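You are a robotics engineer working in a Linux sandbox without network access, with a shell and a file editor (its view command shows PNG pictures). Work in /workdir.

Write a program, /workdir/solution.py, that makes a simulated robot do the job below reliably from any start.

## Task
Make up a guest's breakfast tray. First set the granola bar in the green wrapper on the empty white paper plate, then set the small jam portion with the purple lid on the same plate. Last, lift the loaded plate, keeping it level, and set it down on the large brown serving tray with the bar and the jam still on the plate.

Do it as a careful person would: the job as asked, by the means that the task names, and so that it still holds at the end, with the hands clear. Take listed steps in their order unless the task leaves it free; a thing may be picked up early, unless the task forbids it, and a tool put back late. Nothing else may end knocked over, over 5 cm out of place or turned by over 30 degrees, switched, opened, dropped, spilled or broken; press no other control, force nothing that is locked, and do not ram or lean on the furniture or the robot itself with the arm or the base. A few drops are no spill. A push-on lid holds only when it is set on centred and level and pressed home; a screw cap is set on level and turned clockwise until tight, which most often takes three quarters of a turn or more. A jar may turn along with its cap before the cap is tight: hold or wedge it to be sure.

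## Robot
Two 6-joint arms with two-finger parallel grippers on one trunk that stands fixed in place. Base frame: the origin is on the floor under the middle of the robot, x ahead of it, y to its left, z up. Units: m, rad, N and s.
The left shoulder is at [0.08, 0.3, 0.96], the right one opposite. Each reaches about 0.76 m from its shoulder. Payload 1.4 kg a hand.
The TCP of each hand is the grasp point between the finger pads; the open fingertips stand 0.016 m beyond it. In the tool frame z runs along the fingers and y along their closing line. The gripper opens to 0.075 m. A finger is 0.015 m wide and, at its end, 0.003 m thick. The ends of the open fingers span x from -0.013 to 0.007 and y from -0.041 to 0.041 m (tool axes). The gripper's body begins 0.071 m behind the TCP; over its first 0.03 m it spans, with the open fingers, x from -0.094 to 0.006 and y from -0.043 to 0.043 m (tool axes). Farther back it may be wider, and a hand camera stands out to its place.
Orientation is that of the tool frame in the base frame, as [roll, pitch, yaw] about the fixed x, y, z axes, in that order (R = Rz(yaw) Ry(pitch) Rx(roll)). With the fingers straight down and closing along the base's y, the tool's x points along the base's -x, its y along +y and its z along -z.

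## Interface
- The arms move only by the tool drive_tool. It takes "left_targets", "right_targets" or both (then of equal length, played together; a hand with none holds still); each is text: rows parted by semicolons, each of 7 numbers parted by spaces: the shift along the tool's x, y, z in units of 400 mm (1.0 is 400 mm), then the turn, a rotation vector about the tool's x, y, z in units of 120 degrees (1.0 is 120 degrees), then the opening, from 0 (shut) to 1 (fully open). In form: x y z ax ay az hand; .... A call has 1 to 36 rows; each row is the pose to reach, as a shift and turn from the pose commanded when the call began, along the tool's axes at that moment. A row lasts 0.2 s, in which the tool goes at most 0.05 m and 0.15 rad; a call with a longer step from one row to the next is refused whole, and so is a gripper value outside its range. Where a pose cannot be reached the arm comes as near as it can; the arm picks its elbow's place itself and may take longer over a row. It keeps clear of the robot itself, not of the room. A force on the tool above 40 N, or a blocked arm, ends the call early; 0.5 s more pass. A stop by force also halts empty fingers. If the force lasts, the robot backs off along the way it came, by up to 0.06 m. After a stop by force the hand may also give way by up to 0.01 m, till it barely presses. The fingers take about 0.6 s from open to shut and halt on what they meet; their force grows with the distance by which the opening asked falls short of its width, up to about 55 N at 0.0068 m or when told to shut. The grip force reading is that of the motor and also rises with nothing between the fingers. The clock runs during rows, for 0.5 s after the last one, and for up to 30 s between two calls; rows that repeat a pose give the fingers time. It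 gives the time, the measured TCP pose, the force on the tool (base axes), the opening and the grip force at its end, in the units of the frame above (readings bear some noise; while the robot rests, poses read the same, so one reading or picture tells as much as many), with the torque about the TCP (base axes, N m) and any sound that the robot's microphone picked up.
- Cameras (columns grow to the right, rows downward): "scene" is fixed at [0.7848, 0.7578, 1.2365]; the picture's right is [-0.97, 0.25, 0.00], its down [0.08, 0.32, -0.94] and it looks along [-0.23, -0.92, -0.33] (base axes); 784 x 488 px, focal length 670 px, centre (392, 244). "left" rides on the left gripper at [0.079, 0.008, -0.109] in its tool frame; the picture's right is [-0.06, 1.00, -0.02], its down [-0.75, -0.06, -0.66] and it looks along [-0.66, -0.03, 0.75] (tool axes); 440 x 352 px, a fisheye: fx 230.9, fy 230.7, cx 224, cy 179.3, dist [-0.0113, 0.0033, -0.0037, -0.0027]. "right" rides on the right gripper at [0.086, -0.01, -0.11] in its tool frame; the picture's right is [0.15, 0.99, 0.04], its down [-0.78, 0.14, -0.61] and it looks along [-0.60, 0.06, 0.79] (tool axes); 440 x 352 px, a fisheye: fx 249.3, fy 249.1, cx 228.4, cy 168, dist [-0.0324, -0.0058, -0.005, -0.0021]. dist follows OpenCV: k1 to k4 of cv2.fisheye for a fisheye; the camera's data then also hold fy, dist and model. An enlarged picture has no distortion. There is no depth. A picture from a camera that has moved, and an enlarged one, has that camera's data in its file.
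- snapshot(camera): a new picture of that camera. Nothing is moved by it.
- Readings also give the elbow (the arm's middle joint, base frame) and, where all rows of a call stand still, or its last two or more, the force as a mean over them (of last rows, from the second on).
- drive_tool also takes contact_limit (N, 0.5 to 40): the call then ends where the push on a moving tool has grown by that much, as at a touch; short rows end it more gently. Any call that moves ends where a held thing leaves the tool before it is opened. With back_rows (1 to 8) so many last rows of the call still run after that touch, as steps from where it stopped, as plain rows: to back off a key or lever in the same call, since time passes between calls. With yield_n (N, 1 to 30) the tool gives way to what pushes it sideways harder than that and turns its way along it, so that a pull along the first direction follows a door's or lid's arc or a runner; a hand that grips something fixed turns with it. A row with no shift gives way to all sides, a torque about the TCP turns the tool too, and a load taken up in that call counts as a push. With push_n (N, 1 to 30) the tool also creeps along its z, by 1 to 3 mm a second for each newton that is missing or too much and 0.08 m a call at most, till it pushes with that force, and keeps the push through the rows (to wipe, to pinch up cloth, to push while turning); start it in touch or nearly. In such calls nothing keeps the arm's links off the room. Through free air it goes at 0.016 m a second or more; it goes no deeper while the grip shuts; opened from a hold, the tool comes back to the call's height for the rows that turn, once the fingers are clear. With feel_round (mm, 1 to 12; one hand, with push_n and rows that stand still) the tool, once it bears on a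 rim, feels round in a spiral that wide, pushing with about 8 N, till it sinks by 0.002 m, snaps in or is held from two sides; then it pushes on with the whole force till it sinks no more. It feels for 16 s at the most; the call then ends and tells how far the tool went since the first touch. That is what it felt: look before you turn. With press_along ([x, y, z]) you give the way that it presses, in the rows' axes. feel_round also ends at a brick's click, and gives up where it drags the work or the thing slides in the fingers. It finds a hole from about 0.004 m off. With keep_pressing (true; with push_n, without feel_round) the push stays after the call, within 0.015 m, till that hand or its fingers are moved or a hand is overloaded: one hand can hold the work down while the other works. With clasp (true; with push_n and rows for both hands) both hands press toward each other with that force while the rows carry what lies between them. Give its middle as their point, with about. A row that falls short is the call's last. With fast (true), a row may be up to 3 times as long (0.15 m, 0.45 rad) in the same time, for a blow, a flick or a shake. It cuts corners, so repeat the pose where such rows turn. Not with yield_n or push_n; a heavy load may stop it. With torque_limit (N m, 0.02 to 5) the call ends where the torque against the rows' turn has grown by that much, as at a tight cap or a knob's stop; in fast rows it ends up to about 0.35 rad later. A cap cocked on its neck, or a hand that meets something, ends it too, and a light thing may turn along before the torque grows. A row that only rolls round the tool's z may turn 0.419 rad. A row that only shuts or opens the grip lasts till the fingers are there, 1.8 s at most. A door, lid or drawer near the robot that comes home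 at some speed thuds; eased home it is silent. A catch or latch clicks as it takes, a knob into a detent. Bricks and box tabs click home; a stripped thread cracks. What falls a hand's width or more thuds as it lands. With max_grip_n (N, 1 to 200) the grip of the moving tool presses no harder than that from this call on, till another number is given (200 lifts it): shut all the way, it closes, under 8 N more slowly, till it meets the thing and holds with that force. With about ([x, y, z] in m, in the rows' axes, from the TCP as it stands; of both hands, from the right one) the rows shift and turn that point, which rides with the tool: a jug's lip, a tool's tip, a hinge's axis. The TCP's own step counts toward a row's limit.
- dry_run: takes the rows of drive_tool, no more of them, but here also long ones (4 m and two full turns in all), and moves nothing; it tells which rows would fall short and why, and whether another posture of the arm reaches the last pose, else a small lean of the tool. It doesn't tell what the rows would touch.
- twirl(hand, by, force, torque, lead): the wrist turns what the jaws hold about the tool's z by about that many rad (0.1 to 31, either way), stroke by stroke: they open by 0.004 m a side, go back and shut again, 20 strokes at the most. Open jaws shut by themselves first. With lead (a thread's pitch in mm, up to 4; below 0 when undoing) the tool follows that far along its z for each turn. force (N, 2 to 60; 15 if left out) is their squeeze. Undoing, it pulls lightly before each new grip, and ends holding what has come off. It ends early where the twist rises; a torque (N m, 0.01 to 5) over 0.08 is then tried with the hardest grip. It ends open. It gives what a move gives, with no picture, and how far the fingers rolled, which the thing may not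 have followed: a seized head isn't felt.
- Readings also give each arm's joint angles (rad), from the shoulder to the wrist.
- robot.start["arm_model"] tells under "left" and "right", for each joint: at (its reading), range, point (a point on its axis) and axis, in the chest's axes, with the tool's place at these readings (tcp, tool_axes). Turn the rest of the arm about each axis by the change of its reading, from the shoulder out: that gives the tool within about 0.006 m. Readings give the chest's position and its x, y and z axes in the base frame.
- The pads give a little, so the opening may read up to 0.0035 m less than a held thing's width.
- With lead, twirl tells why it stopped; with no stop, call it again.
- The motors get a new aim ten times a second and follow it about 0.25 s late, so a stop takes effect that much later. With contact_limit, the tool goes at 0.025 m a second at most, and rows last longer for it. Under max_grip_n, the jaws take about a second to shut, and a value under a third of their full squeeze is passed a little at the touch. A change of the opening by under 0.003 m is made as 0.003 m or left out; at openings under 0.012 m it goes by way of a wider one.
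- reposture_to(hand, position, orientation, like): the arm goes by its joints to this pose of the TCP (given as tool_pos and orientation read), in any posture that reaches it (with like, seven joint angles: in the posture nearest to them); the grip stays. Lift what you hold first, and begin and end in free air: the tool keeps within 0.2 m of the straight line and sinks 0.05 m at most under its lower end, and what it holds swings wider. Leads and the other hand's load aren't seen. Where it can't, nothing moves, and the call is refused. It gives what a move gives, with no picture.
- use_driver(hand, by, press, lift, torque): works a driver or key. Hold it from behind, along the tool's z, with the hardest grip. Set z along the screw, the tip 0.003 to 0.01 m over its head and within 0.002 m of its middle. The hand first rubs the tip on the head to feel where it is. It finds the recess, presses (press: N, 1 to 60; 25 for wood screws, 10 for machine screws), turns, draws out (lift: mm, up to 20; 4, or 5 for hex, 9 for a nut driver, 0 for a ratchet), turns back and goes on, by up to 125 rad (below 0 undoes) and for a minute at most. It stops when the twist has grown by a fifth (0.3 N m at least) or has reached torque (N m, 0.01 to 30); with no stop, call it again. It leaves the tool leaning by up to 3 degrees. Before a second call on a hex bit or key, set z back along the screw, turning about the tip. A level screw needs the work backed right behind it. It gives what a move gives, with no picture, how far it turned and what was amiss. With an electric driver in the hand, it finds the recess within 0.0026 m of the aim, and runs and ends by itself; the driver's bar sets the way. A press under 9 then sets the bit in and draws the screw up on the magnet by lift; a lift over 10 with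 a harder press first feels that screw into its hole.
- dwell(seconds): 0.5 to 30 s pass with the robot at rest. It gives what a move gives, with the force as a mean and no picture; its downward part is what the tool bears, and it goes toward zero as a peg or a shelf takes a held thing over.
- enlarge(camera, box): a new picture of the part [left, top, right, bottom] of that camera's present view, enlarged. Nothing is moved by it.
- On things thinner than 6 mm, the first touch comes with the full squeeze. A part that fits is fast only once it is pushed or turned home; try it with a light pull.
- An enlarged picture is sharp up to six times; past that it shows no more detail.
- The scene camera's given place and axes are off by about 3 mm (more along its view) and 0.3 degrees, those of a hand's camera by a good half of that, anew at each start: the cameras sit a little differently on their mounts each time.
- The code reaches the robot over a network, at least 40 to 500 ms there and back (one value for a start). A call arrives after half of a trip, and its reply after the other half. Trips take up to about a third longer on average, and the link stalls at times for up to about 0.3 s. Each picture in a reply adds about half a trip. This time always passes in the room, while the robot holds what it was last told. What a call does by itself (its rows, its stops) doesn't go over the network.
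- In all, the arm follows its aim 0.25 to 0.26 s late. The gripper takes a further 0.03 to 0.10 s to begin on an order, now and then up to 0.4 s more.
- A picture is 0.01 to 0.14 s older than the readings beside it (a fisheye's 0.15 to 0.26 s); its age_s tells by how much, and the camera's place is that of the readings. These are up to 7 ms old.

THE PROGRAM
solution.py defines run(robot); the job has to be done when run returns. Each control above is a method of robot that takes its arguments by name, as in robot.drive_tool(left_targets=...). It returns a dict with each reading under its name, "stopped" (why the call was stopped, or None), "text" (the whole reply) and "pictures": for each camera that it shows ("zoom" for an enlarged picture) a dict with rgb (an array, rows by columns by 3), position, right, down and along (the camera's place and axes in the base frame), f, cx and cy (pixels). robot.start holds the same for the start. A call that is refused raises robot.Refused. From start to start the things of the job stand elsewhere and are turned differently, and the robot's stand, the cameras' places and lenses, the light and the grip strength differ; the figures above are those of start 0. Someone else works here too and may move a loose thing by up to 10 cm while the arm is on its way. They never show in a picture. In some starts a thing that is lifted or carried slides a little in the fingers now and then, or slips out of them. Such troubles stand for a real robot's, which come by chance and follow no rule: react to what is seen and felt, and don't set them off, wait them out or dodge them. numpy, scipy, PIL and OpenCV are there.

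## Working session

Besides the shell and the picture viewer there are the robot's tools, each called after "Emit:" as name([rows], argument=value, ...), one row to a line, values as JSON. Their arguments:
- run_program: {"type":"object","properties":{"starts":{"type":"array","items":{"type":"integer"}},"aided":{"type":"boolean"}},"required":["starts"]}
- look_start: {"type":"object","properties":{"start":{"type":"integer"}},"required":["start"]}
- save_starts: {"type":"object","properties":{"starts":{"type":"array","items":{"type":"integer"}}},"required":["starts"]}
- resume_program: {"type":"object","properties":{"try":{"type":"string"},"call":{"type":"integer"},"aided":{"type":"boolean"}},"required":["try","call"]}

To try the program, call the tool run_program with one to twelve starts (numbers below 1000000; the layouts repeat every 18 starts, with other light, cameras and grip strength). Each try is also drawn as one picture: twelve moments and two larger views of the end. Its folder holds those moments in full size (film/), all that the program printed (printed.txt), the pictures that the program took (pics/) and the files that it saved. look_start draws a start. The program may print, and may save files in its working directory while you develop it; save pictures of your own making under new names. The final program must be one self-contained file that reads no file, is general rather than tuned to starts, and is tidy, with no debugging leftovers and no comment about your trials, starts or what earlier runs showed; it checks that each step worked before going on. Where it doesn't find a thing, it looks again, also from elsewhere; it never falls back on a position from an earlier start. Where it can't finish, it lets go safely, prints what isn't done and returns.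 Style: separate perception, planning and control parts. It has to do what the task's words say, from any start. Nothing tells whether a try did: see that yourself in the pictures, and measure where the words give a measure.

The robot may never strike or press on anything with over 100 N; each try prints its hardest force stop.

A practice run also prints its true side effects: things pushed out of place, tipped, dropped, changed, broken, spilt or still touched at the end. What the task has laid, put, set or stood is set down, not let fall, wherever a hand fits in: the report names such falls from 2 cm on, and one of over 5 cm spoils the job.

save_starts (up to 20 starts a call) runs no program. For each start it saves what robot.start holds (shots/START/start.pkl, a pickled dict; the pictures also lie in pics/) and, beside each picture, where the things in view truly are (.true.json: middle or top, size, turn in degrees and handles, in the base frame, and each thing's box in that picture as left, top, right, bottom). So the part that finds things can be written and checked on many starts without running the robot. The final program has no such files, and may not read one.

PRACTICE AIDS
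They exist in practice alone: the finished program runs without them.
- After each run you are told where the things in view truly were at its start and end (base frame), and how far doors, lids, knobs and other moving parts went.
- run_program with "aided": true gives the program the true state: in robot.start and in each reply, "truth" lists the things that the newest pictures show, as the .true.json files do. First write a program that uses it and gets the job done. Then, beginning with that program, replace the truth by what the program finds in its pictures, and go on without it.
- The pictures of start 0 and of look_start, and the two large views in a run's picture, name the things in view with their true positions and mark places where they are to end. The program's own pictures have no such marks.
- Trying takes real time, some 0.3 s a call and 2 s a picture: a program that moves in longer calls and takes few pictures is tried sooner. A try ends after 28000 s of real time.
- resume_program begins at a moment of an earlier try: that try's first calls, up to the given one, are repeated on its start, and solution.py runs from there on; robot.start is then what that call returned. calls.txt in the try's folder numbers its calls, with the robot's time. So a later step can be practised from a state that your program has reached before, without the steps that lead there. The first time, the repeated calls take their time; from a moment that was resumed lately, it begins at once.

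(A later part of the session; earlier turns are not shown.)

```bash
cd /workdir/dev && cat src/d_planning.py src/e_control.py src/f_task.py src/y_debug.py
```

```text
# ======================================================================================
# Planning
# ======================================================================================

PAD = np.array([0.0005, 0.0, 0.009])    # where the fingertips meet a low thing, in tool axes
CARRY_HEIGHT = 0.034                    # just over the rims, so that nothing can fall far
CAMERA_RADIUS = 0.013
FINGER_SKIN = np.array([[x, y, 0.016 - back]
                        for back in (0, 0.007, 0.015, 0.025, 0.037, 0.05, 0.063)
                        for x in np.linspace(0.007, -0.004 - 0.7 * back, 3)
                        for y in (0, 0.003 + 0.4 * back)])
FINGER_ROOT = np.array([[x, y, z] for x, y in ((0.007, 0.028), (-0.02, 0.028), (-0.05, 0.028), (-0.094, 0.012))
                        for z in (-0.05, -0.065)])
RIM_PITCH = 25 * DEG                    # the slope of the plate's wall, along which the fingers pinch it
RIM_BITE = 0.02
RIM_OPENING = 0.026


def hand_axes(yaw, lean, side_tilt=0.0):
    """Fingers down and closing across `yaw`, then leaned so that they point along it. Takes stacks."""
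    yaw, lean, side_tilt = (np.asarray(a, float)[..., None] for a in (yaw, lean, side_tilt))
    return turn(yaw * UP) @ turn(side_tilt * AHEAD) @ turn(-lean * LEFT) @ FINGERS_DOWN


def grid(*ranges):
    return [a.ravel() for a in np.meshgrid(*ranges, indexing="ij")]


def both_fingers(corners, R, opening):
    """Points of both fingers from the TCP, for stacks of tool axes and openings."""
    one = corners + np.asarray(opening)[..., None, None] / 2 * LEFT
    return np.concatenate([one, one * [1, -1, 1]], axis=-2) @ np.swapaxes(R, -1, -2)


def shortfall(value, wanted):
    """0 where a value has the wanted size, growing to 1 where it is zero."""
    return np.maximum(1 - value / wanted, 0) ** 2


@dataclass
class Grasp:
    """A hand pose with the opening to come in with. A hold that is not firm only serves to shift a thing."""
    pose: Pose
    opening: float
    held: Pose              # the thing in tool axes, once it is held: x along the fingers, z up
    size: np.ndarray        # its size along those axes
    firm: bool


class Planner:
    """Chooses hand poses for one arm by rating many candidates."""

    def __init__(self, world, kinematics, eye, camera_in_tool):
        self.world, self.kinematics, self.eye, self.camera = world, kinematics, eye, camera_in_tool

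    def slack(self, p, R):
        read = self.eye.as_read(Pose(p, R))
        return self.kinematics.slack(read.p, read.R)

    def outward(self, place):
        return bearing(place - self.kinematics.base)

    def lookout(self, place, distance=0.42):
        """A high pose from which the hand's camera overlooks the counter toward a place."""
        yaw = self.outward(place)
        base = np.array([*self.kinematics.base[:2], self.world.counter + 0.18])
        return Pose(base + distance * heading(yaw), hand_axes(yaw, 32 * DEG))

    def gap(self, points, things):
        """The least distance from each set of points to these things."""
        gaps = [np.ones(points.shape[:-2])]
        for thing in things:
            if thing.state is not None:
                inset = self.world.inset(thing, points)
                top = thing.place[2] + thing.size[2]
                if thing.polarity:
                    top = np.where(inset > 0, self.world.ground(points, [thing]), top)
                apart = np.stack([-inset, points[..., 2] - top], axis=-1)
                gaps.append((span(np.maximum(apart, 0)) + np.minimum(apart.max(axis=-1), 0)).min(axis=-1))
        return np.min(gaps, axis=0)

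    def camera_gap(self, p, R, things):
        lens = (p + R @ self.camera)[:, None]
        return np.minimum(self.gap(lens, things), lens[:, 0, 2] - self.world.counter) - CAMERA_RADIUS

    def lean_for_plate(self):
        """The least lean at which the hand reaches the middle of the plate."""
        leans = np.arange(0, 48, 2) * DEG
        R = hand_axes(self.outward(self.world.plate.place), leans)
        reached = self.slack(self.world.plate.place + 0.012 * UP - R @ PAD, R) > 0.008
        return leans[reached][0] if reached.any() else leans[-1]

    def pick(self, food, present=None):
        """The best way to take a piece of food by two opposite sides, or None. Prefers the present tool axes."""
        world = self.world
        size = food.size * food.state[SCALE]
        quarter, skew, lean, side_tilt, part = grid(
            range(0, 4, 1 if size[0] < FULL_OPENING - 0.015 else 2), np.arange(-45, 46, 5) * DEG,
            np.arange(-18, 52, 3) * DEG, np.array([-5, 0, 5]) * DEG, np.linspace(-0.3, 0.3, 7))
        length, width = size[quarter % 2], size[1 - quarter % 2]
        way, offset = food.state[YAW] + quarter * np.pi / 2, part * length
        R = hand_axes(way + skew, lean, side_tilt)
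        p = food.place + offset[:, None] * heading(way) - R @ PAD + 0.008 * UP
        slack = np.minimum(self.slack(p, R), self.slack(p + CARRY_HEIGHT * UP, R) + 0.008)
        upright = np.maximum(self.lean_for_plate() - lean, 0)
        firm = (upright < 13 * DEG) & (np.abs(offset) < 0.023) & (np.abs(skew) < 21 * DEG)
        cost = ((skew / (12 * DEG)) ** 2 + (side_tilt / (4 * DEG)) ** 2 + 6 * shortfall(slack, 0.015)
                + ((lean - 30 * DEG) / (30 * DEG)) ** 2 + (part / 0.2) ** 2 + 1.5 * (quarter % 2)
                + np.where(firm, (offset / 0.012) ** 2 + (upright / (6 * DEG)) ** 2, 12))
        if present is not None:
            cost += np.minimum(np.linalg.norm(rotvec(present.T @ R), axis=1) / (15 * DEG), 2)
        best = [k for k in np.argsort(cost) if slack[k] > 0.003][:1500]
        if not best:
            return None
        k, play = grid(best, [0.014, 0.026, 0.04])
        p, R, opening = p[k], R[k], np.minimum(width[k] + play, FULL_OPENING)
        fingers = both_fingers(FINGER_SKIN, R, opening)
        p[:, 2] = food.place[2] - fingers[..., 2].min(axis=1)
        fingers += p[:, None]
        others = [t for t in (world.bar, world.jam, world.plate, world.tray) if t is not food and t.state is not None]
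        beside = [t for t in others if not (t.polarity and world.inset(t, food.place) > 0)]
        own, near, lens = self.gap(fingers, [food]), self.gap(fingers, beside), self.camera_gap(p, R, others)
        total = (cost[k] + 6 * shortfall(own, 0.012) + 6 * shortfall(near, 0.01) + 6 * shortfall(lens, 0.014)
                 + 10 * play + 1000 * ((own < 0.003) | (lens < 0.003)))
        choice = total.argmin()
        trace("pick", food.name, "cost", total[choice], "skew/lean/side", np.array([skew, lean, side_tilt])[:, k[choice]] / DEG, "off", offset[k[choice]], "need", self.lean_for_plate() / DEG, "slack", slack[k[choice]], "gaps", np.array([own, near, lens])[:, choice].round(3), "open", opening[choice], firm[k[choice]])  #DBG
        if total[choice] > 1000:
            return None
        pose, k = Pose(p[choice], R[choice]), k[choice]
        squared = Pose(food.place + offset[k] * (heading(way[k]) - heading(way[k] + skew[k])), turn((way[k] + skew[k]) * UP))
        return Grasp(pose, opening[choice], pose.inverse() @ squared, np.array([length[k], width[k], size[2]]), firm[k])

    def set_down(self, food, grasp, present=None):
        """The hand pose that sets a held piece of food in the plate's well, beside the other piece, or None.

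        The first piece goes off the middle to leave room.
        """
        world, plate = self.world, self.world.plate
        other = world.jam if food is world.bar else world.bar
        held, (length, width, _) = grasp.held, grasp.size
        steps = np.arange(-0.048, 0.049, 0.006)
        dx, dy, swing, tip = grid(steps, steps, np.arange(-48, 49, 8) * DEG, np.arange(-3, 16, 3) * DEG)
        yaw = self.outward(plate.place) + swing
        R = hand_axes(yaw, np.arctan2(-held.R[0, 2], -held.R[2, 2]) + tip)
        spot = plate.place + np.c_[dx, dy, np.full(len(dx), DISH_FLOOR)]
        p = spot - R @ held.p
        slack = self.slack(p, R)
        keep = (slack > 0.003) & (np.hypot(dx, dy) < 0.05)
        if not keep.any():
            return None
        dx, dy, swing, tip, yaw, R, p, slack = (a[keep] for a in (dx, dy, swing, tip, yaw, R, p, slack))
        edge = np.array(list(product(np.linspace(-0.5, 0.5, 5) * length, np.linspace(-0.5, 0.5, 3) * width, [0.005])))
        edge = p[:, None] + held(edge) @ np.swapaxes(R, 1, 2)
        fingers = p[:, None] + both_fingers(FINGER_SKIN, R, width + 0.014)
        overhang = np.maximum(span(edge - plate.place).max(axis=1) - PLATE_WELL + 0.006, 0)
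        near = self.gap(np.concatenate([edge, fingers], axis=1), [other])
        lens = self.camera_gap(p, R, [other, plate, world.tray])
        cost = ((overhang / 0.008) ** 2 + (tip / (5 * DEG)) ** 2 + (swing / (40 * DEG)) ** 2 + (dx ** 2 + dy ** 2) / 0.04 ** 2
                + 5 * shortfall(slack, 0.015) + 20 * shortfall(near, 0.01) + 6 * shortfall(lens, 0.014)
                + 1000 * (lens < 0.002))
        if other.state is None or world.inset(plate, other.place) < 0:
            cost += 6 * shortfall(np.abs(dy * np.cos(yaw) - dx * np.sin(yaw)), 0.024)
        if present is not None:
            cost += np.minimum(span(p - present.p) / 0.02, 1) + np.linalg.norm(rotvec(present.R.T @ R), axis=1) / (20 * DEG)
        choice = cost.argmin()
        trace("place", food.name, "cost", cost[choice], "d", np.array([dx, dy])[:, choice], "swing/tip", np.array([swing, tip])[:, choice] / DEG, "slack/over/near/lens", np.array([slack, overhang, near, lens])[:, choice].round(3))  #DBG
        return Pose(p[choice], R[choice]) if cost[choice] < 1000 else None

    def rim_grip(self, present=None):
        """The pose in which the open fingers straddle the plate's rim, and the way in; or None."""
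        world, plate = self.world, self.world.plate
        swing, roll = grid(np.arange(-60, 61, 5) * DEG, [-np.pi / 2, np.pi / 2])
        yaw = self.outward(plate.place) + swing
        tilt = turn([*plate.state[TILT_X:], 0])
        inward = heading(yaw) @ tilt.T
        R = tilt @ hand_axes(yaw, np.pi / 2 - RIM_PITCH) @ turn(roll[:, None] * UP)
        p = plate.place + PLATE_HEIGHT * tilt[:, 2] - PLATE_RADIUS * inward - R @ [-0.002, 0, 0.016 - RIM_BITE]
        fingers = both_fingers(np.concatenate([FINGER_SKIN, FINGER_ROOT]), R, RIM_OPENING)
        lowest = ((p[:, None] + both_fingers(FINGERTIP, R, RIM_OPENING) - plate.place) @ tilt[:, 2]).min(axis=1)
        p += (0.003 - lowest)[:, None] * tilt[:, 2]
        slack = np.minimum(self.slack(p + CARRY_HEIGHT * UP, R), self.slack(p - 0.05 * inward, R))
        near = np.min([self.gap((p - back * inward)[:, None] + fingers, [world.tray]) for back in (0, 0.02, 0.04)], axis=0)
        food = self.gap(p[:, None] + fingers - 0.01 * UP, [world.bar, world.jam])
        cost = ((swing / (40 * DEG)) ** 2 + (yaw / (40 * DEG)) ** 2 + 5 * shortfall(slack, 0.02)
                + 8 * shortfall(near, 0.012) + 8 * shortfall(food, 0.008) + 1000 * (slack < 0.003))
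        if present is not None:
            cost += np.linalg.norm(rotvec(present.T @ R), axis=1) / (15 * DEG)
        choice = cost.argmin()
        trace("rim", cost[choice], "yaw/roll", np.array([yaw, roll])[:, choice] / DEG, np.array([slack, near, food])[:, choice])  #DBG
        return (Pose(p[choice], R[choice]), inward[choice]) if cost[choice] < 1000 else None

    def landing(self, held, present=None):
        """The hand pose that sets the held plate level on the tray with the fingers clear of its rim, or None.

        `held` is the plate's pose in tool axes.
        """
        tray = self.world.tray
        steps = np.arange(-0.08, 0.081, 0.008)
        dx, dy, swing = grid(steps, steps, np.arange(-60, 61, 5) * DEG)
        yaw = self.outward(tray.place) + swing
        R = turn((yaw - bearing(held.R[2]))[:, None] * UP) @ held.R.T
        spot = tray.place + np.c_[dx, dy, np.full(len(dx), DISH_FLOOR)]
        p = spot - R @ held.p
        slack = np.minimum(self.slack(p + CARRY_HEIGHT * UP, R), self.slack(p - 0.04 * R[:, :, 2], R))
        room = self.world.inset(tray, spot) - PLATE_RADIUS
        fingers = p[:, None] + both_fingers(np.concatenate([FINGER_SKIN, FINGER_ROOT]), R, RIM_OPENING)
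        low = fingers[..., 2] < tray.place[2] + tray.size[2] + 0.002
        inside = np.where(low, self.world.inset(tray, fingers) - TRAY_WALL / 2, 1).min(axis=1)
        cost = ((dx ** 2 + dy ** 2) / 0.04 ** 2 + (swing / (40 * DEG)) ** 2 + 5 * shortfall(slack, 0.02)
                + 30 * shortfall(room, 0.035) + 4 * shortfall(inside, 0.02) + 1000 * ((slack < 0.003) | (room < 0.005)))
        if present is not None:
            cost += np.minimum(span(p - present.p) / 0.02, 1) + np.linalg.norm(rotvec(present.R.T @ R), axis=1) / (40 * DEG)
        choice = cost.argmin()
        trace("landing", cost[choice], np.array([dx, dy, slack, room, inside])[:, choice], swing[choice] / DEG)  #DBG
        return Pose(p[choice], R[choice]) if cost[choice] < 1000 else None


# ======================================================================================
# Control
# ======================================================================================

BRISK, STEADY, GENTLE = 0.03, 0.018, 0.008    # mean metres a row
FOOD_GRIP, FULL_GRIP = 5.5, 200               # newtons


class Arm:
    """Moves one arm. Poses given to it and by it are true ones, as far as its camera has told."""

    def __init__(self, robot, side, world):
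        self.robot, self.side = robot, side
        self.kinematics = Kinematics(robot.start, side)
        self.eye = Eye(side, [3 * DEG, 3 * DEG, 0.015])
        self.take(robot.start)
        self.command, self.opening = self.reading, FULL_OPENING
        self.joints_at_last_look = self.joints
        camera = self.reading.inverse()(robot.start["pictures"][side]["position"])
        self.plan = Planner(world, self.kinematics, self.eye, camera)

    def take(self, reply):
        axes = Rotation.from_euler("xyz", reply[f"{self.side}_orientation"]).as_matrix()
        self.reading = Pose(np.array(reply[f"{self.side}_tool_pos"]), axes)
        self.joints = np.array(reply[f"{self.side}_joint angles"])[Kinematics.JOINTS]
        self.width = reply[f"{self.side}_gripper_width"]

    @property
    def pose(self):
        return self.eye.truly(self.reading)

    def within_reach(self, pose):
        """The pose, drawn in toward the shoulder as far as needed."""
        pulls = np.arange(0, 0.15, 0.0005)[:, None] * heading(bearing(self.kinematics.base - pose(self.kinematics.wrist)))
        slack = self.kinematics.slack(pose.p + pulls, pose.R)
        return pose.shifted(pulls[np.argmax(np.minimum(slack, 0.0015))])

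    def drive(self, command, speed=BRISK, opening=None, rest=0, **options):
        """Ease the commanded pose along a straight line. Tells whether the robot ran it to its end."""
        self.opening = self.opening if opening is None else opening
        line = np.linspace(0, 1, 21)
        path = [self.within_reach(self.command.toward(command, part)) for part in line]
        effort = np.cumsum([0] + [1e-6 + max(np.linalg.norm(b.p - a.p), 0.33 * np.linalg.norm(rotvec(a.R.T @ b.R)))
                                  for a, b in zip(path, path[1:])])
        count = min(int(np.ceil(effort[-1] / speed)), 36 - rest)
        clock = np.minimum(np.arange(1, count + rest + 1) / count, 1)
        rows = []
        for part in np.interp(clock ** 2 * (3 - 2 * clock) * effort[-1], effort, line):
            aim = self.within_reach(self.command.toward(command, part))
            step = self.command.inverse() @ aim
            numbers = [*step.p / 0.4, *rotvec(step.R) / (120 * DEG), np.clip(self.opening / FULL_OPENING, 0, 1)]
            rows.append(" ".join(f"{n:.6f}" for n in numbers))
        reply = self.robot.drive_tool(**{f"{self.side}_targets": "; ".join(rows)}, **options)
        self.take(reply)
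        trace(self.side[0], "t", reply["t"], "true", self.pose.p, "lag", ((self.reading.p - aim.p) * 1e3).round(1), "F", np.array(reply[f"{self.side}_force"]), "w", self.width, reply[f"{self.side}_finger_force"], *[f"{k}: {v}" for k, v in reply.items() if v and not k.startswith(("left_", "right_", "chest", "t", "pictures", "left joints", "right joints", "stopped in"))])  #DBG
        self.command = self.reading if reply["stopped"] else aim
        return not reply["stopped"]

    def move(self, pose, speed=BRISK, opening=None):
        return self.drive(self.eye.as_read(pose), speed, opening)

    def settle(self, pose, tolerance=0.003, rounds=2):
        """Make up for the distance by which the soft joints rest off their command."""
        goal = self.eye.as_read(pose)
        for _ in range(rounds):
            miss, twist = goal.p - self.reading.p, rotvec(goal.R @ self.reading.R.T)
            if np.linalg.norm(miss) < tolerance or np.linalg.norm(self.command.p - goal.p) > 0.02:
                break
            self.drive(Pose(self.command.p + 0.85 * miss, turn(0.85 * twist) @ self.command.R), GENTLE)

    def grip(self, opening, force=None):
        """Move the fingers and wait for them."""
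        self.drive(self.command, opening=opening, rest=1, **({"max_grip_n": force} if force else {}))

    def touch_down(self, pose, press=0.0):
        """Lower the hand onto a surface expected at this pose, till it no longer follows its command.

        It then rests there, with the command `press` metres deeper than a bare touch needs.
        Gives how much higher than expected it came to rest.
        """
        goal = self.eye.as_read(pose)
        lag, step = 0.007, max(self.command.p[2] - goal.p[2] - 0.003, 0.004)
        while self.command.p[2] > goal.p[2] - 0.035:
            before = self.reading.p[2]
            sideways = np.clip(0.5 * (goal.p - self.reading.p), -0.003, 0.003) * [1, 1, 0]
            finished = self.drive(self.command.shifted(sideways - step * UP), GENTLE)
            behind = self.reading.p[2] - self.command.p[2]
            if before - self.reading.p[2] > 0.0012:
                lag = min(behind, 0.012)
            if not finished or behind > lag + 0.006:
                break
            step = 0.004
        self.drive(self.command.shifted((self.reading.p[2] - self.command.p[2] - lag + 0.004 - press) * UP), GENTLE)
        trace("touched", (self.reading.p - goal.p) * 1e3)  #DBG
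        return self.reading.p[2] - goal.p[2]


# ======================================================================================
# The job
# ======================================================================================


class Job:
    def __init__(self, robot):
        self.robot = robot
        self.world = World(robot.start["chest position"][2])
        self.arms = [Arm(robot, side, self.world) for side in ("left", "right")]
        self.scene = Eye("scene", [0.3 * DEG, 0.3 * DEG, 0.04])

    def look(self, arm, wanted, grasp=None, **options):
        view = View(self.robot.snapshot(camera=arm.side)["pictures"][arm.side])
        for part in (*finger_points(FINGER, arm.width), PALM):
            view.hide(arm.reading(part))
        if grasp:
            view.hide((arm.reading @ grasp.held)(grasp.size * list(product((-0.55, 0.55), (-0.5, 0.5), (0, 1)))))
        arm.eye.age(np.abs(arm.joints - arm.joints_at_last_look).max())
        arm.joints_at_last_look = arm.joints
        return self.world.read(view, arm.eye, arm.reading.p, wanted, **options)
import pickle, copy
DEBUG = {"n": 0, "save": True, "ims": [], "lines": []}


def trace(*a):
    line = " ".join(f"{x:.4g}" if isinstance(x, (float, np.floating)) else
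                    np.array2string(x, precision=4, suppress_small=True, max_line_width=300) if isinstance(x, np.ndarray) else str(x) for x in a)
    DEBUG["lines"].append(line)
    if DEBUG["save"]:
        with open("notes.txt", "a") as f:
            print(line, file=f)


def record(world, reader, wanted, ignored, loose):
    im = reader.view.data["rgb"][..., ::-1].copy()
    edge = cv2.morphologyEx(reader.view.hidden, cv2.MORPH_GRADIENT, np.ones((2, 2), np.uint8)) > 0
    im[edge] = (255, 160, 0)
    for s in reader.found:
        px = reader.outline(s, reader.eye.error)
        if s.thing.polarity:
            for u in silhouette(px):
                cv2.circle(im, tuple(int(round(x)) for x in np.clip(u, -999, 2999)), 1, (0, 0, 255), -1)
        else:
            cv2.polylines(im, [cv2.convexHull(np.rint(px).astype(np.int32))], True, (0, 255, 255), 1)
    DEBUG["n"] += 1
    cv2.putText(im, f"{DEBUG['n']} {reader.eye.name}", (4, im.shape[0] - 6), 0, .6, (0, 255, 0), 2)
    trace("LOOK", DEBUG["n"], reader.eye.name, "err", reader.eye.error * [1 / DEG, 1 / DEG, 1e3], "+-", np.sqrt(np.diag(reader.eye.doubt)) * [1 / DEG, 1 / DEG, 1e3],
          *[x for s in reader.found for x in ("|", s.thing.name, (s.state * [1, 1, 1, 1 / DEG, 1, 1 / DEG, 1 / DEG]).round(3))])
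    DEBUG["ims"].append(im)
    if DEBUG["save"]:
        cv2.imwrite(f"look{DEBUG['n']:02d}.jpg", im)
        pickle.dump(dict(pic=reader.view.data, hidden=reader.view.hidden, pivot=reader.pivot), open(f"look{DEBUG['n']:02d}.pkl", "wb"))


def tell(robot, tag):
    for t in robot.snapshot(camera="scene").get("truth") or []:
        if t["name"] in ("granola bar", "paper plate", "jam portion"):
            trace("TRUTH", tag, t["name"], t["centre"], "yaw", t["yaw"], "tilt", t["tilt"], t["foot_top_z"])


def closeup(robot, P, name, half=0.16):
    v = View(robot.start["pictures"]["scene"])
    u = v.project(P)
    h = v.focal[0] * half / np.linalg.norm(P - v.camera.p) * np.array([1, .62])
    u = np.clip(u, h, v.size - h)
    r = robot.enlarge(camera="scene", box=[int(x) for x in (*(u - h), *(u + h))])
    cv2.imwrite(f"close_{name}.jpg", r["pictures"]["zoom"]["rgb"][..., ::-1])
    for t in r.get("truth") or []:
        if t["name"] in ("granola bar", "paper plate", "jam portion"):
            trace("TRUTH", name, t["name"], t["centre"], "yaw", t["yaw"], "tilt", t["tilt"], t["foot_top_z"])
```

```bash
cd /workdir/dev && cat x1.py lib.py t6.py tab.py mont.py; ls
```

```text
def run(robot):
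    job=Job(robot);w=job.world;L,R=job.arms
    w.read(View(robot.start['pictures']['scene']),job.scene,np.array([*WORK_MIDDLE,w.counter]),[w.plate])
    dz=job.scene.error[2];w.counter-=dz
    for t in (w.plate,w.bar,w.jam):
        if t.state is not None: t.state[Z]-=dz
    trace('counter',w.counter)
    if R.pose.p[2]<w.counter+.1: R.move(Pose(np.array([*R.pose.p[:2],w.counter+.11]),R.pose.R))
    R.move(R.plan.lookout(np.array([.7,-.25,0])),opening=RIM_OPENING);job.look(R,[w.plate,w.tray])
    g,inw=R.plan.rim_grip()
    R.move(g.shifted(-.06*inw+.08*UP));job.look(R,[w.plate]);g,inw=R.plan.rim_grip(g.R)
    R.move(g.shifted(-.04*inw+.015*UP),STEADY);job.look(R,[w.plate]);g,inw=R.plan.rim_grip(g.R)
    R.move(g.shifted(-.028*inw+.002*UP),GENTLE);R.settle(g.shifted(-.026*inw+.001*UP),.002)
    R.drive(R.command.shifted(g.p-R.pose.p),GENTLE);trace('miss',(R.pose.p-g.p)*1e3)
    job.look(R,[w.plate]);closeup(robot,R.pose.p+.04*inw,'1in')
    R.grip(0,FULL_GRIP);closeup(robot,R.pose.p+.04*inw,'2shut');job.look(R,[w.plate],loose_plate=True)
    held=R.pose.inverse()@w.plate.pose
    R.move(g.shifted(.04*UP),GENTLE);w.plate.state[:3]=(R.pose@held).p
    closeup(robot,R.pose.p+.04*inw,'3up');job.look(R,[w.plate],loose_plate=True)
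    held=R.pose.inverse()@w.plate.pose;trace('held',held.p,held.R[:,2],'pitch',np.arcsin(-R.pose.R[2,2])/DEG)
    robot.dwell(seconds=10);closeup(robot,R.pose.p+.04*inw,'4wait')
import glob,pickle,json,sys,time
for _f in sorted(glob.glob('/workdir/dev/src/*.py')): exec(compile(open(_f).read(),_f,'exec'))
from mont import mont
from kin import truth
np.set_printoptions(suppress=True,linewidth=200,precision=4)
def tstate(t):
    s=np.array([*t['centre'][:2],t['foot_top_z'][0],np.radians(t['yaw']),1,0,0])
    if 'jam' in t['name']: s[YAW]+=np.pi/2; s[SCALE]=t['size'][1]/.046; s[Z]=t['foot_top_z'][1]-s[SCALE]*JAM_SIZE[2]
    return s
NAMES={'bar':'granola bar','jam':'jam portion','plate':'paper plate','tray':'serving tray'}
def dots(im,uv,col,k=1):
    for u in np.reshape(uv,(-1,2)):
        if abs(u).max()<3000: cv2.circle(im,(int(round((u[0]+.5)*k-.5)),int(round((u[1]+.5)*k-.5))),1 if k>1 else 0,col,-1)
from lib import *
DEBUG['save']=False
for s in range(18):
    st=pickle.load(open(f'../shots/{s}/start.pkl','rb'));w=World(.96)
    for k,n in NAMES.items(): getattr(w,k).state=tstate(truth(s)[n])
    w.counter=w.plate.state[2];w.jam.state[2]=w.counter
    P=Planner(w,Kinematics(st,'left'),Eye('left',[1,1,1]),np.array([.083,.009,-.108]));t0=time.time()
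    for f in(w.bar,w.jam):
        g=P.pick(f)
        if g is None: trace('NO PICK');continue
        if g.firm:
            f.state[3]=bearing(g.pose.R[:,1])+np.pi/2
            held=g.pose.inverse()@f.pose;q=P.set_down(f,held)
            if q is None: trace('NO PLACE');continue
            o=q@held;f.state[:3]=o.p;f.state[3]=bearing(o.R[:,0])
    import re
    print(s,*[re.sub(r'granola |portion |skew/lean/side |slack/over/near/lens |swing/tip |gaps |cost | open \S+|0(?=\.)','',l) for l in DEBUG['lines'] if 'NO' in l or float(l.split('cost')[1].split()[0])>3.5],sep=' | ');DEBUG['lines'].clear()
print(time.time()-t0)
import json,sys,pickle
for s in sys.argv[1:]:
    T={}
    for c in ['left','right','scene']:
        for t in json.load(open(f'shots/{s}/pics/000_{c}.true.json'))['things']: T[t['name']]=t
    d=pickle.load(open(f'shots/{s}/start.pkl','rb'))
    p=d['pictures']['scene']
    print('==',s,'cam',p['position'],p['along'],p['f'],'L',d['left_tool_pos'],'R',d['right_tool_pos'])
    for n,t in T.items():
        print('   ',n,t['centre'],t.get('size'),t.get('yaw'),t.get('tilt'),t.get('foot_top_z'),t.get('handles',''),t.get('axis',''),t.get('now',''))
import sys,cv2,numpy as np
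def mont(files,out,cols=3,scale=1.0):
    ims=[cv2.imread(f) if isinstance(f,str) else f for f in files]
    ims=[cv2.resize(i,None,fx=scale,fy=scale,interpolation=cv2.INTER_AREA) for i in ims]
    h=max(i.shape[0] for i in ims);w=max(i.shape[1] for i in ims)
    rows=(len(ims)+cols-1)//cols
    M=np.zeros((rows*h,cols*w,3),np.uint8)
    for k,i in enumerate(ims):
        r,c=divmod(k,cols);M[r*h:r*h+i.shape[0],c*w:c*w+i.shape[1]]=i
    cv2.imwrite(out,M)
if __name__=='__main__':
    mont(sys.argv[4:],sys.argv[1],int(sys.argv[2]),float(sys.argv[3]))
build.sh
cam.py
cams.py
e1.py
e2.py
e3.py
explib.py
kin.py
lib.py
m1.png
m2.png
mk.sh
mont.py
o1.txt
o2.txt
reach.py
src
t1.pkl
t1.py
t2.py
t3.py
t4.py
t5.py
t6.py
tab.py
x1.py
```

View /workdir/start0/pics/000_scene.png

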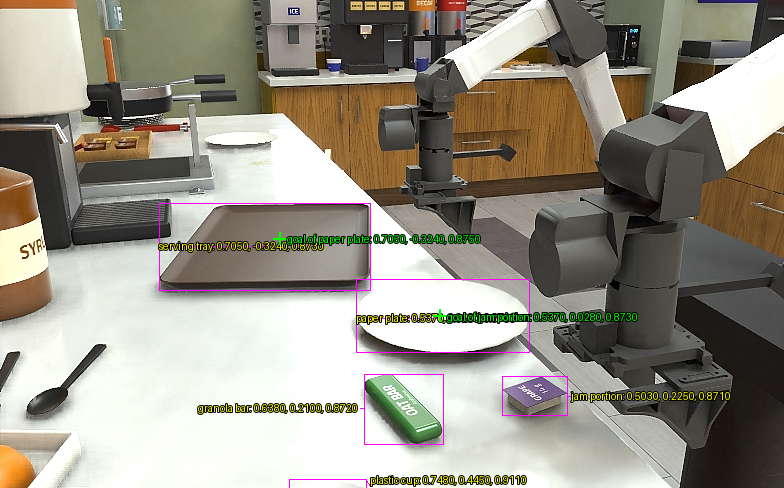

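```bash
cd /workdir && python3 dev/tab.py 0 5 2 15; cat runs/008_start33/notes.txt | cut -c1-260; ls runs/008_start33
```

```text
== 0 cam [0.7848 0.7578 1.2365] [-0.2319 -0.9156 -0.3284] 670.4 L [0.3994, 0.2984, 0.8863] R [0.3966, -0.2997, 0.8843]
    granola bar [0.638, 0.21, 0.872] [0.11, 0.035, 0.016] -77.0 0 [0.864, 0.88]   
    paper plate [0.537, 0.028, 0.873] [0.216, 0.216, 0.017] -17.0 0 [0.864, 0.881]   
    jam portion [0.503, 0.225, 0.871] [0.034, 0.046, 0.013] -74.0 0 [0.864, 0.877]   
    serving tray [0.705, -0.324, 0.873] [0.4, 0.3, 0.018] -102.0 0 [0.864, 0.882]   
    plastic cup [0.748, 0.445, 0.911] [0.079, 0.079, 0.093] 29.0 0 [0.864, 0.957]   
    upper cutlery drawer [0.679, -0.481, 0.654] None None None None [[0.474, -0.49, 0.749]] [-1.0, -0.04, 0.0] 0.0
    crockery cupboard door [0.487, 0.238, 0.48] None None None None [[0.432, 0.454, 0.672]] [0.0, 0.0, 1.0] 0.0
== 5 cam [1.0117 0.7179 1.3213] [-0.5012 -0.7458 -0.4389] 578.0 L [0.3058, 0.2997, 1.0316] R [0.2549, -0.0989, 1.03]
    granola bar [0.661, 0.325, 0.866] [0.11, 0.035, 0.016] 39.0 0 [0.858, 0.874]   
    paper plate [0.596, -0.014, 0.866] [0.216, 0.216, 0.017] -13.0 0 [0.858, 0.875]   
    jam portion [0.75, 0.144, 0.865] [0.034, 0.046, 0.015] 117.0 0 [0.858, 0.873]   
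    serving tray [0.635, -0.419, 0.867] [0.4, 0.3, 0.018] 12.0 0 [0.858, 0.876]   
== 2 cam [ 1.0205 -1.0022  1.3902] [-0.4299  0.7831 -0.4495] 652.4 L [0.3028, 0.3029, 1.0319] R [0.2454, -0.1165, 1.0331]
    granola bar [0.642, 0.194, 0.868] [0.11, 0.035, 0.016] 125.0 0 [0.86, 0.876]   
    paper plate [0.635, -0.051, 0.869] [0.216, 0.216, 0.017] 11.0 0 [0.86, 0.877]   
    jam portion [0.672, 0.099, 0.867] [0.033, 0.045, 0.014] -32.0 0 [0.86, 0.874]   
    serving tray [0.739, -0.441, 0.869] [0.4, 0.3, 0.018] -92.0 0 [0.86, 0.878]   
== 15 cam [ 0.8366 -1.0497  1.2067] [-0.203   0.9438 -0.2607] 670.4 L [0.3966, 0.2996, 0.8865] R [0.3936, -0.303, 0.8846]
    granola bar [0.624, 0.203, 0.878] [0.11, 0.035, 0.016] -142.0 0 [0.87, 0.886]   
    paper plate [0.621, 0.02, 0.878] [0.216, 0.216, 0.017] 12.0 0 [0.87, 0.887]   
    jam portion [0.724, 0.186, 0.876] [0.032, 0.043, 0.013] 83.0 0 [0.87, 0.883]   
    serving tray [0.729, -0.314, 0.879] [0.4, 0.3, 0.018] -81.0 0 [0.87, 0.888]   
    upper cutlery drawer [0.666, -0.495, 0.66] None None None None [[0.461, -0.484, 0.755]] [-1.0, 0.05, 0.0] 0.0498
    plastic fork tray [0.755, -0.357, 0.636] [0.492, 0.142, 0.024] -93.0 0 [0.624, 0.648]   
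plate shown 1 traced 0.8809
plate accept? -1.751e-07 alone 0.9186
granola bar [0.6376 0.218  0.8754] misfit 4.19 off 1.569 [64.25 60.  ]
granola bar [0.6376 0.218  0.8754] misfit 5.357 off 1.573 [64.25 60.  ]
granola bar accept? 0.806 alone 4.19
LOOK 1 scene err [  0.1766  -0.058  -10.002 ] +- [0.2352 0.2335 3.1402] | plate [0.626 0.02  0.86  0.    1.001 0.    0.   ] | granola bar [ 0.628  0.203  0.86  38.305  0.983  0.     0.   ]
counter 0.87
r t 2.8 true [ 0.3936 -0.2983  0.9774] lag [ 0.7 -0.1 -2.6] F [-0.4  0.5 -2.7] w 0.075 0.1
r t 4.9 true [ 0.4792 -0.2687  1.0459] lag [ 0.6 -1.4 -4.1] F [-1.3 -0.3 -1.2] w 0.026 0.1
plate shown 0.9667 traced 0.8527
plate accept? 1.407e-09 alone 2.11
tray shown 0.9333 traced 0.7517
tray accept? -0.4478 alone 4.377
jam portion [0.7476 0.1697 0.8812] misfit 0.6763 off 0.4544 [17.5  9. ]
jam portion [0.7476 0.1697 0.8812] misfit 0.6242 off 0.3577 [17.5  9. ]
jam portion accept? 0.4283 alone 0.6242
LOOK 2 right err [-2.6658 -3.1125 13.1358] +- [0.2592 0.3186 2.231 ] | plate [0.637 0.011 0.87  0.    1.001 0.    0.   ] | tray [  0.718  -0.33    0.87  -84.443   0.996   0.      0.   ] | jam portion [  0.745   0.168   0.87  152.842   0.961   0.      0.   ]
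rim 0.2511 yaw/roll [ 13.2972 -90.    ] [0.1173 0.1244 0.1506]
r t 11.8 true [ 0.4784 -0.0295  0.9783] lag [ 0.1 -0.8  4.1] F [ 0.2 -0.7  1.3] w 0.026 0.1
plate shown 0.8833 traced 0.8086
plate accept? -1.278e-07 alone 0.6688
LOOK 3 right err [-1.9217 -3.2703 14.5286] +- [0.3429 0.349  1.9562] | plate [0.633 0.009 0.87  0.    1.    0.    0.   ]
rim 0.2527 yaw/roll [ 13.3155 -90.    ] [0.1165 0.1232 0.1555]
r t 13.9 true [ 0.4938 -0.0241  0.9148] lag [0.6 2.3 5.6] F [0.3 0.9 2.2] w 0.026 0.1
plate shown 0.7667 traced 0.6847
plate accept? 3.021e-10 alone 0.6064
jam portion [0.7426 0.1698 0.8812] misfit 1.57 off 0.8287 [ 8.5  29.25]
jam portion [0.7426 0.1698 0.8812] misfit 1.097 off 0.6547 [ 8.5  29.25]
jam portion accept? 0.03404 alone 1.097
LOOK 4 right err [-1.9698 -3.259  14.4085] +- [0.27   0.2593 1.2475] | plate [0.634 0.007 0.87  0.    1.    0.    0.   ] | jam portion [  0.738   0.164   0.87  193.874   0.958   0.      0.   ]
rim 0.2615 yaw/roll [ 13.114 -90.   ] [0.1166 0.1215 0.1551]
r t 15.8 true [ 0.5028 -0.0261  0.8963] lag [-3.2 -1.1  0. ] F [-3.1 -1.2  1.4] w 0.026 0
r t 16.7 true [ 0.5072 -0.0237  0.8959] lag [-3.3  0.   0.5] F [-6.3 -4.1  3.5] w 0.026 0
r t 18.1 true [ 0.5354 -0.0185  0.8978] lag [-1.2  0.2  4.1] F [-3.7 -2.7  1.3] w 0.026 0
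miss [2.0871 0.1815 3.5436]
plate shown 0.6833 traced 0.5136
plate accept? -8.223e-07 alone 0.7961
jam portion [0.6729 0.1022 0.8976] misfit 0.556 off 0.413 [ 8.5 26. ]
jam portion [0.6729 0.1022 0.8976] misfit 2.36 off 1.178 [ 8.5 26. ]
jam portion accept? 0.08699 alone 0.556
LOOK 5 right err [-2.0818 -3.294  14.6037] +- [0.2721 0.2439 0.8948] | plate [0.638 0.009 0.87  0.    1.    0.    0.   ] | jam portion [ 0.678  0.11   0.883 41.631  0.953 -1.48   0.837]
TRUTH 1in granola bar [0.624, 0.203, 0.878] yaw -142 tilt 0 [0.87, 0.886]
TRUTH 1in paper plate [0.624, 0.02, 0.878] yaw 13 tilt 0 [0.87, 0.887]
TRUTH 1in jam portion [0.724, 0.186, 0.876] yaw 83 tilt 0 [0.87, 0.883]
r t 20.3 true [ 0.5353 -0.0188  0.8974] lag [-1.3 -0.1  3.5] F [-3.7 -2.5  1.4] w 0.0019 51.2
TRUTH 2shut granola bar [0.624, 0.203, 0.878] yaw -142 tilt 0 [0.87, 0.886]
TRUTH 2shut paper plate [0.63, 0.019, 0.892] yaw 11 tilt 5 [0.871, 0.913]
TRUTH 2shut jam portion [0.724, 0.186, 0.876] yaw 83 tilt 0 [0.87, 0.883]
plate shown 0.6333 traced 0.5243
plate accept? 4.4e-09 alone 2.778
LOOK 6 right err [-2.1301 -3.2557 14.0044] +- [0.3939 0.3751 1.7927] | plate [ 0.644  0.008  0.883  0.     1.     4.307 -2.146]
r t 23.1 true [ 0.532  -0.0201  0.9239] lag [ -1.3  -1.4 -10.4] F [ 0.8 -0.1 -2.5] w 0.0021 50.7
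TRUTH 3up granola bar [0.624, 0.203, 0.878] yaw -142 tilt 0 [0.87, 0.886]
TRUTH 3up paper plate [0.627, 0.016, 0.915] yaw 11 tilt 3 [0.9, 0.93]
TRUTH 3up jam portion [0.724, 0.186, 0.876] yaw 83 tilt 0 [0.87, 0.883]
plate shown 0.6333 traced 0.5616
plate accept? 2.561e-09 alone 0.5635
LOOK 7 right err [-2.1018 -3.2867 14.0523] +- [0.5847 0.5704 2.8564] | plate [ 0.641  0.007  0.906  0.     1.     3.002 -0.752]
held [-0.0014 -0.0336  0.109 ] [ 0.0578 -0.8862 -0.4596] pitch 25.99
TRUTH 4wait granola bar [0.624, 0.203, 0.878] yaw -142 tilt 0 [0.87, 0.886]
TRUTH 4wait paper plate [0.628, 0.015, 0.915] yaw 10 tilt 3 [0.9, 0.93]
TRUTH 4wait jam portion [0.724, 0.186, 0.876] yaw 83 tilt 0 [0.87, 0.883]
calls.txt
close_1in.jpg
close_2shut.jpg
close_3up.jpg
close_4wait.jpg
film
film.png
look01.jpg
look01.pkl
look02.jpg
look02.pkl
look03.jpg
look03.pkl
look04.jpg
look04.pkl
look05.jpg
look05.pkl
look06.jpg
look06.pkl
look07.jpg
look07.pkl
notes.txt
pics
printed.txt
solution.py
```

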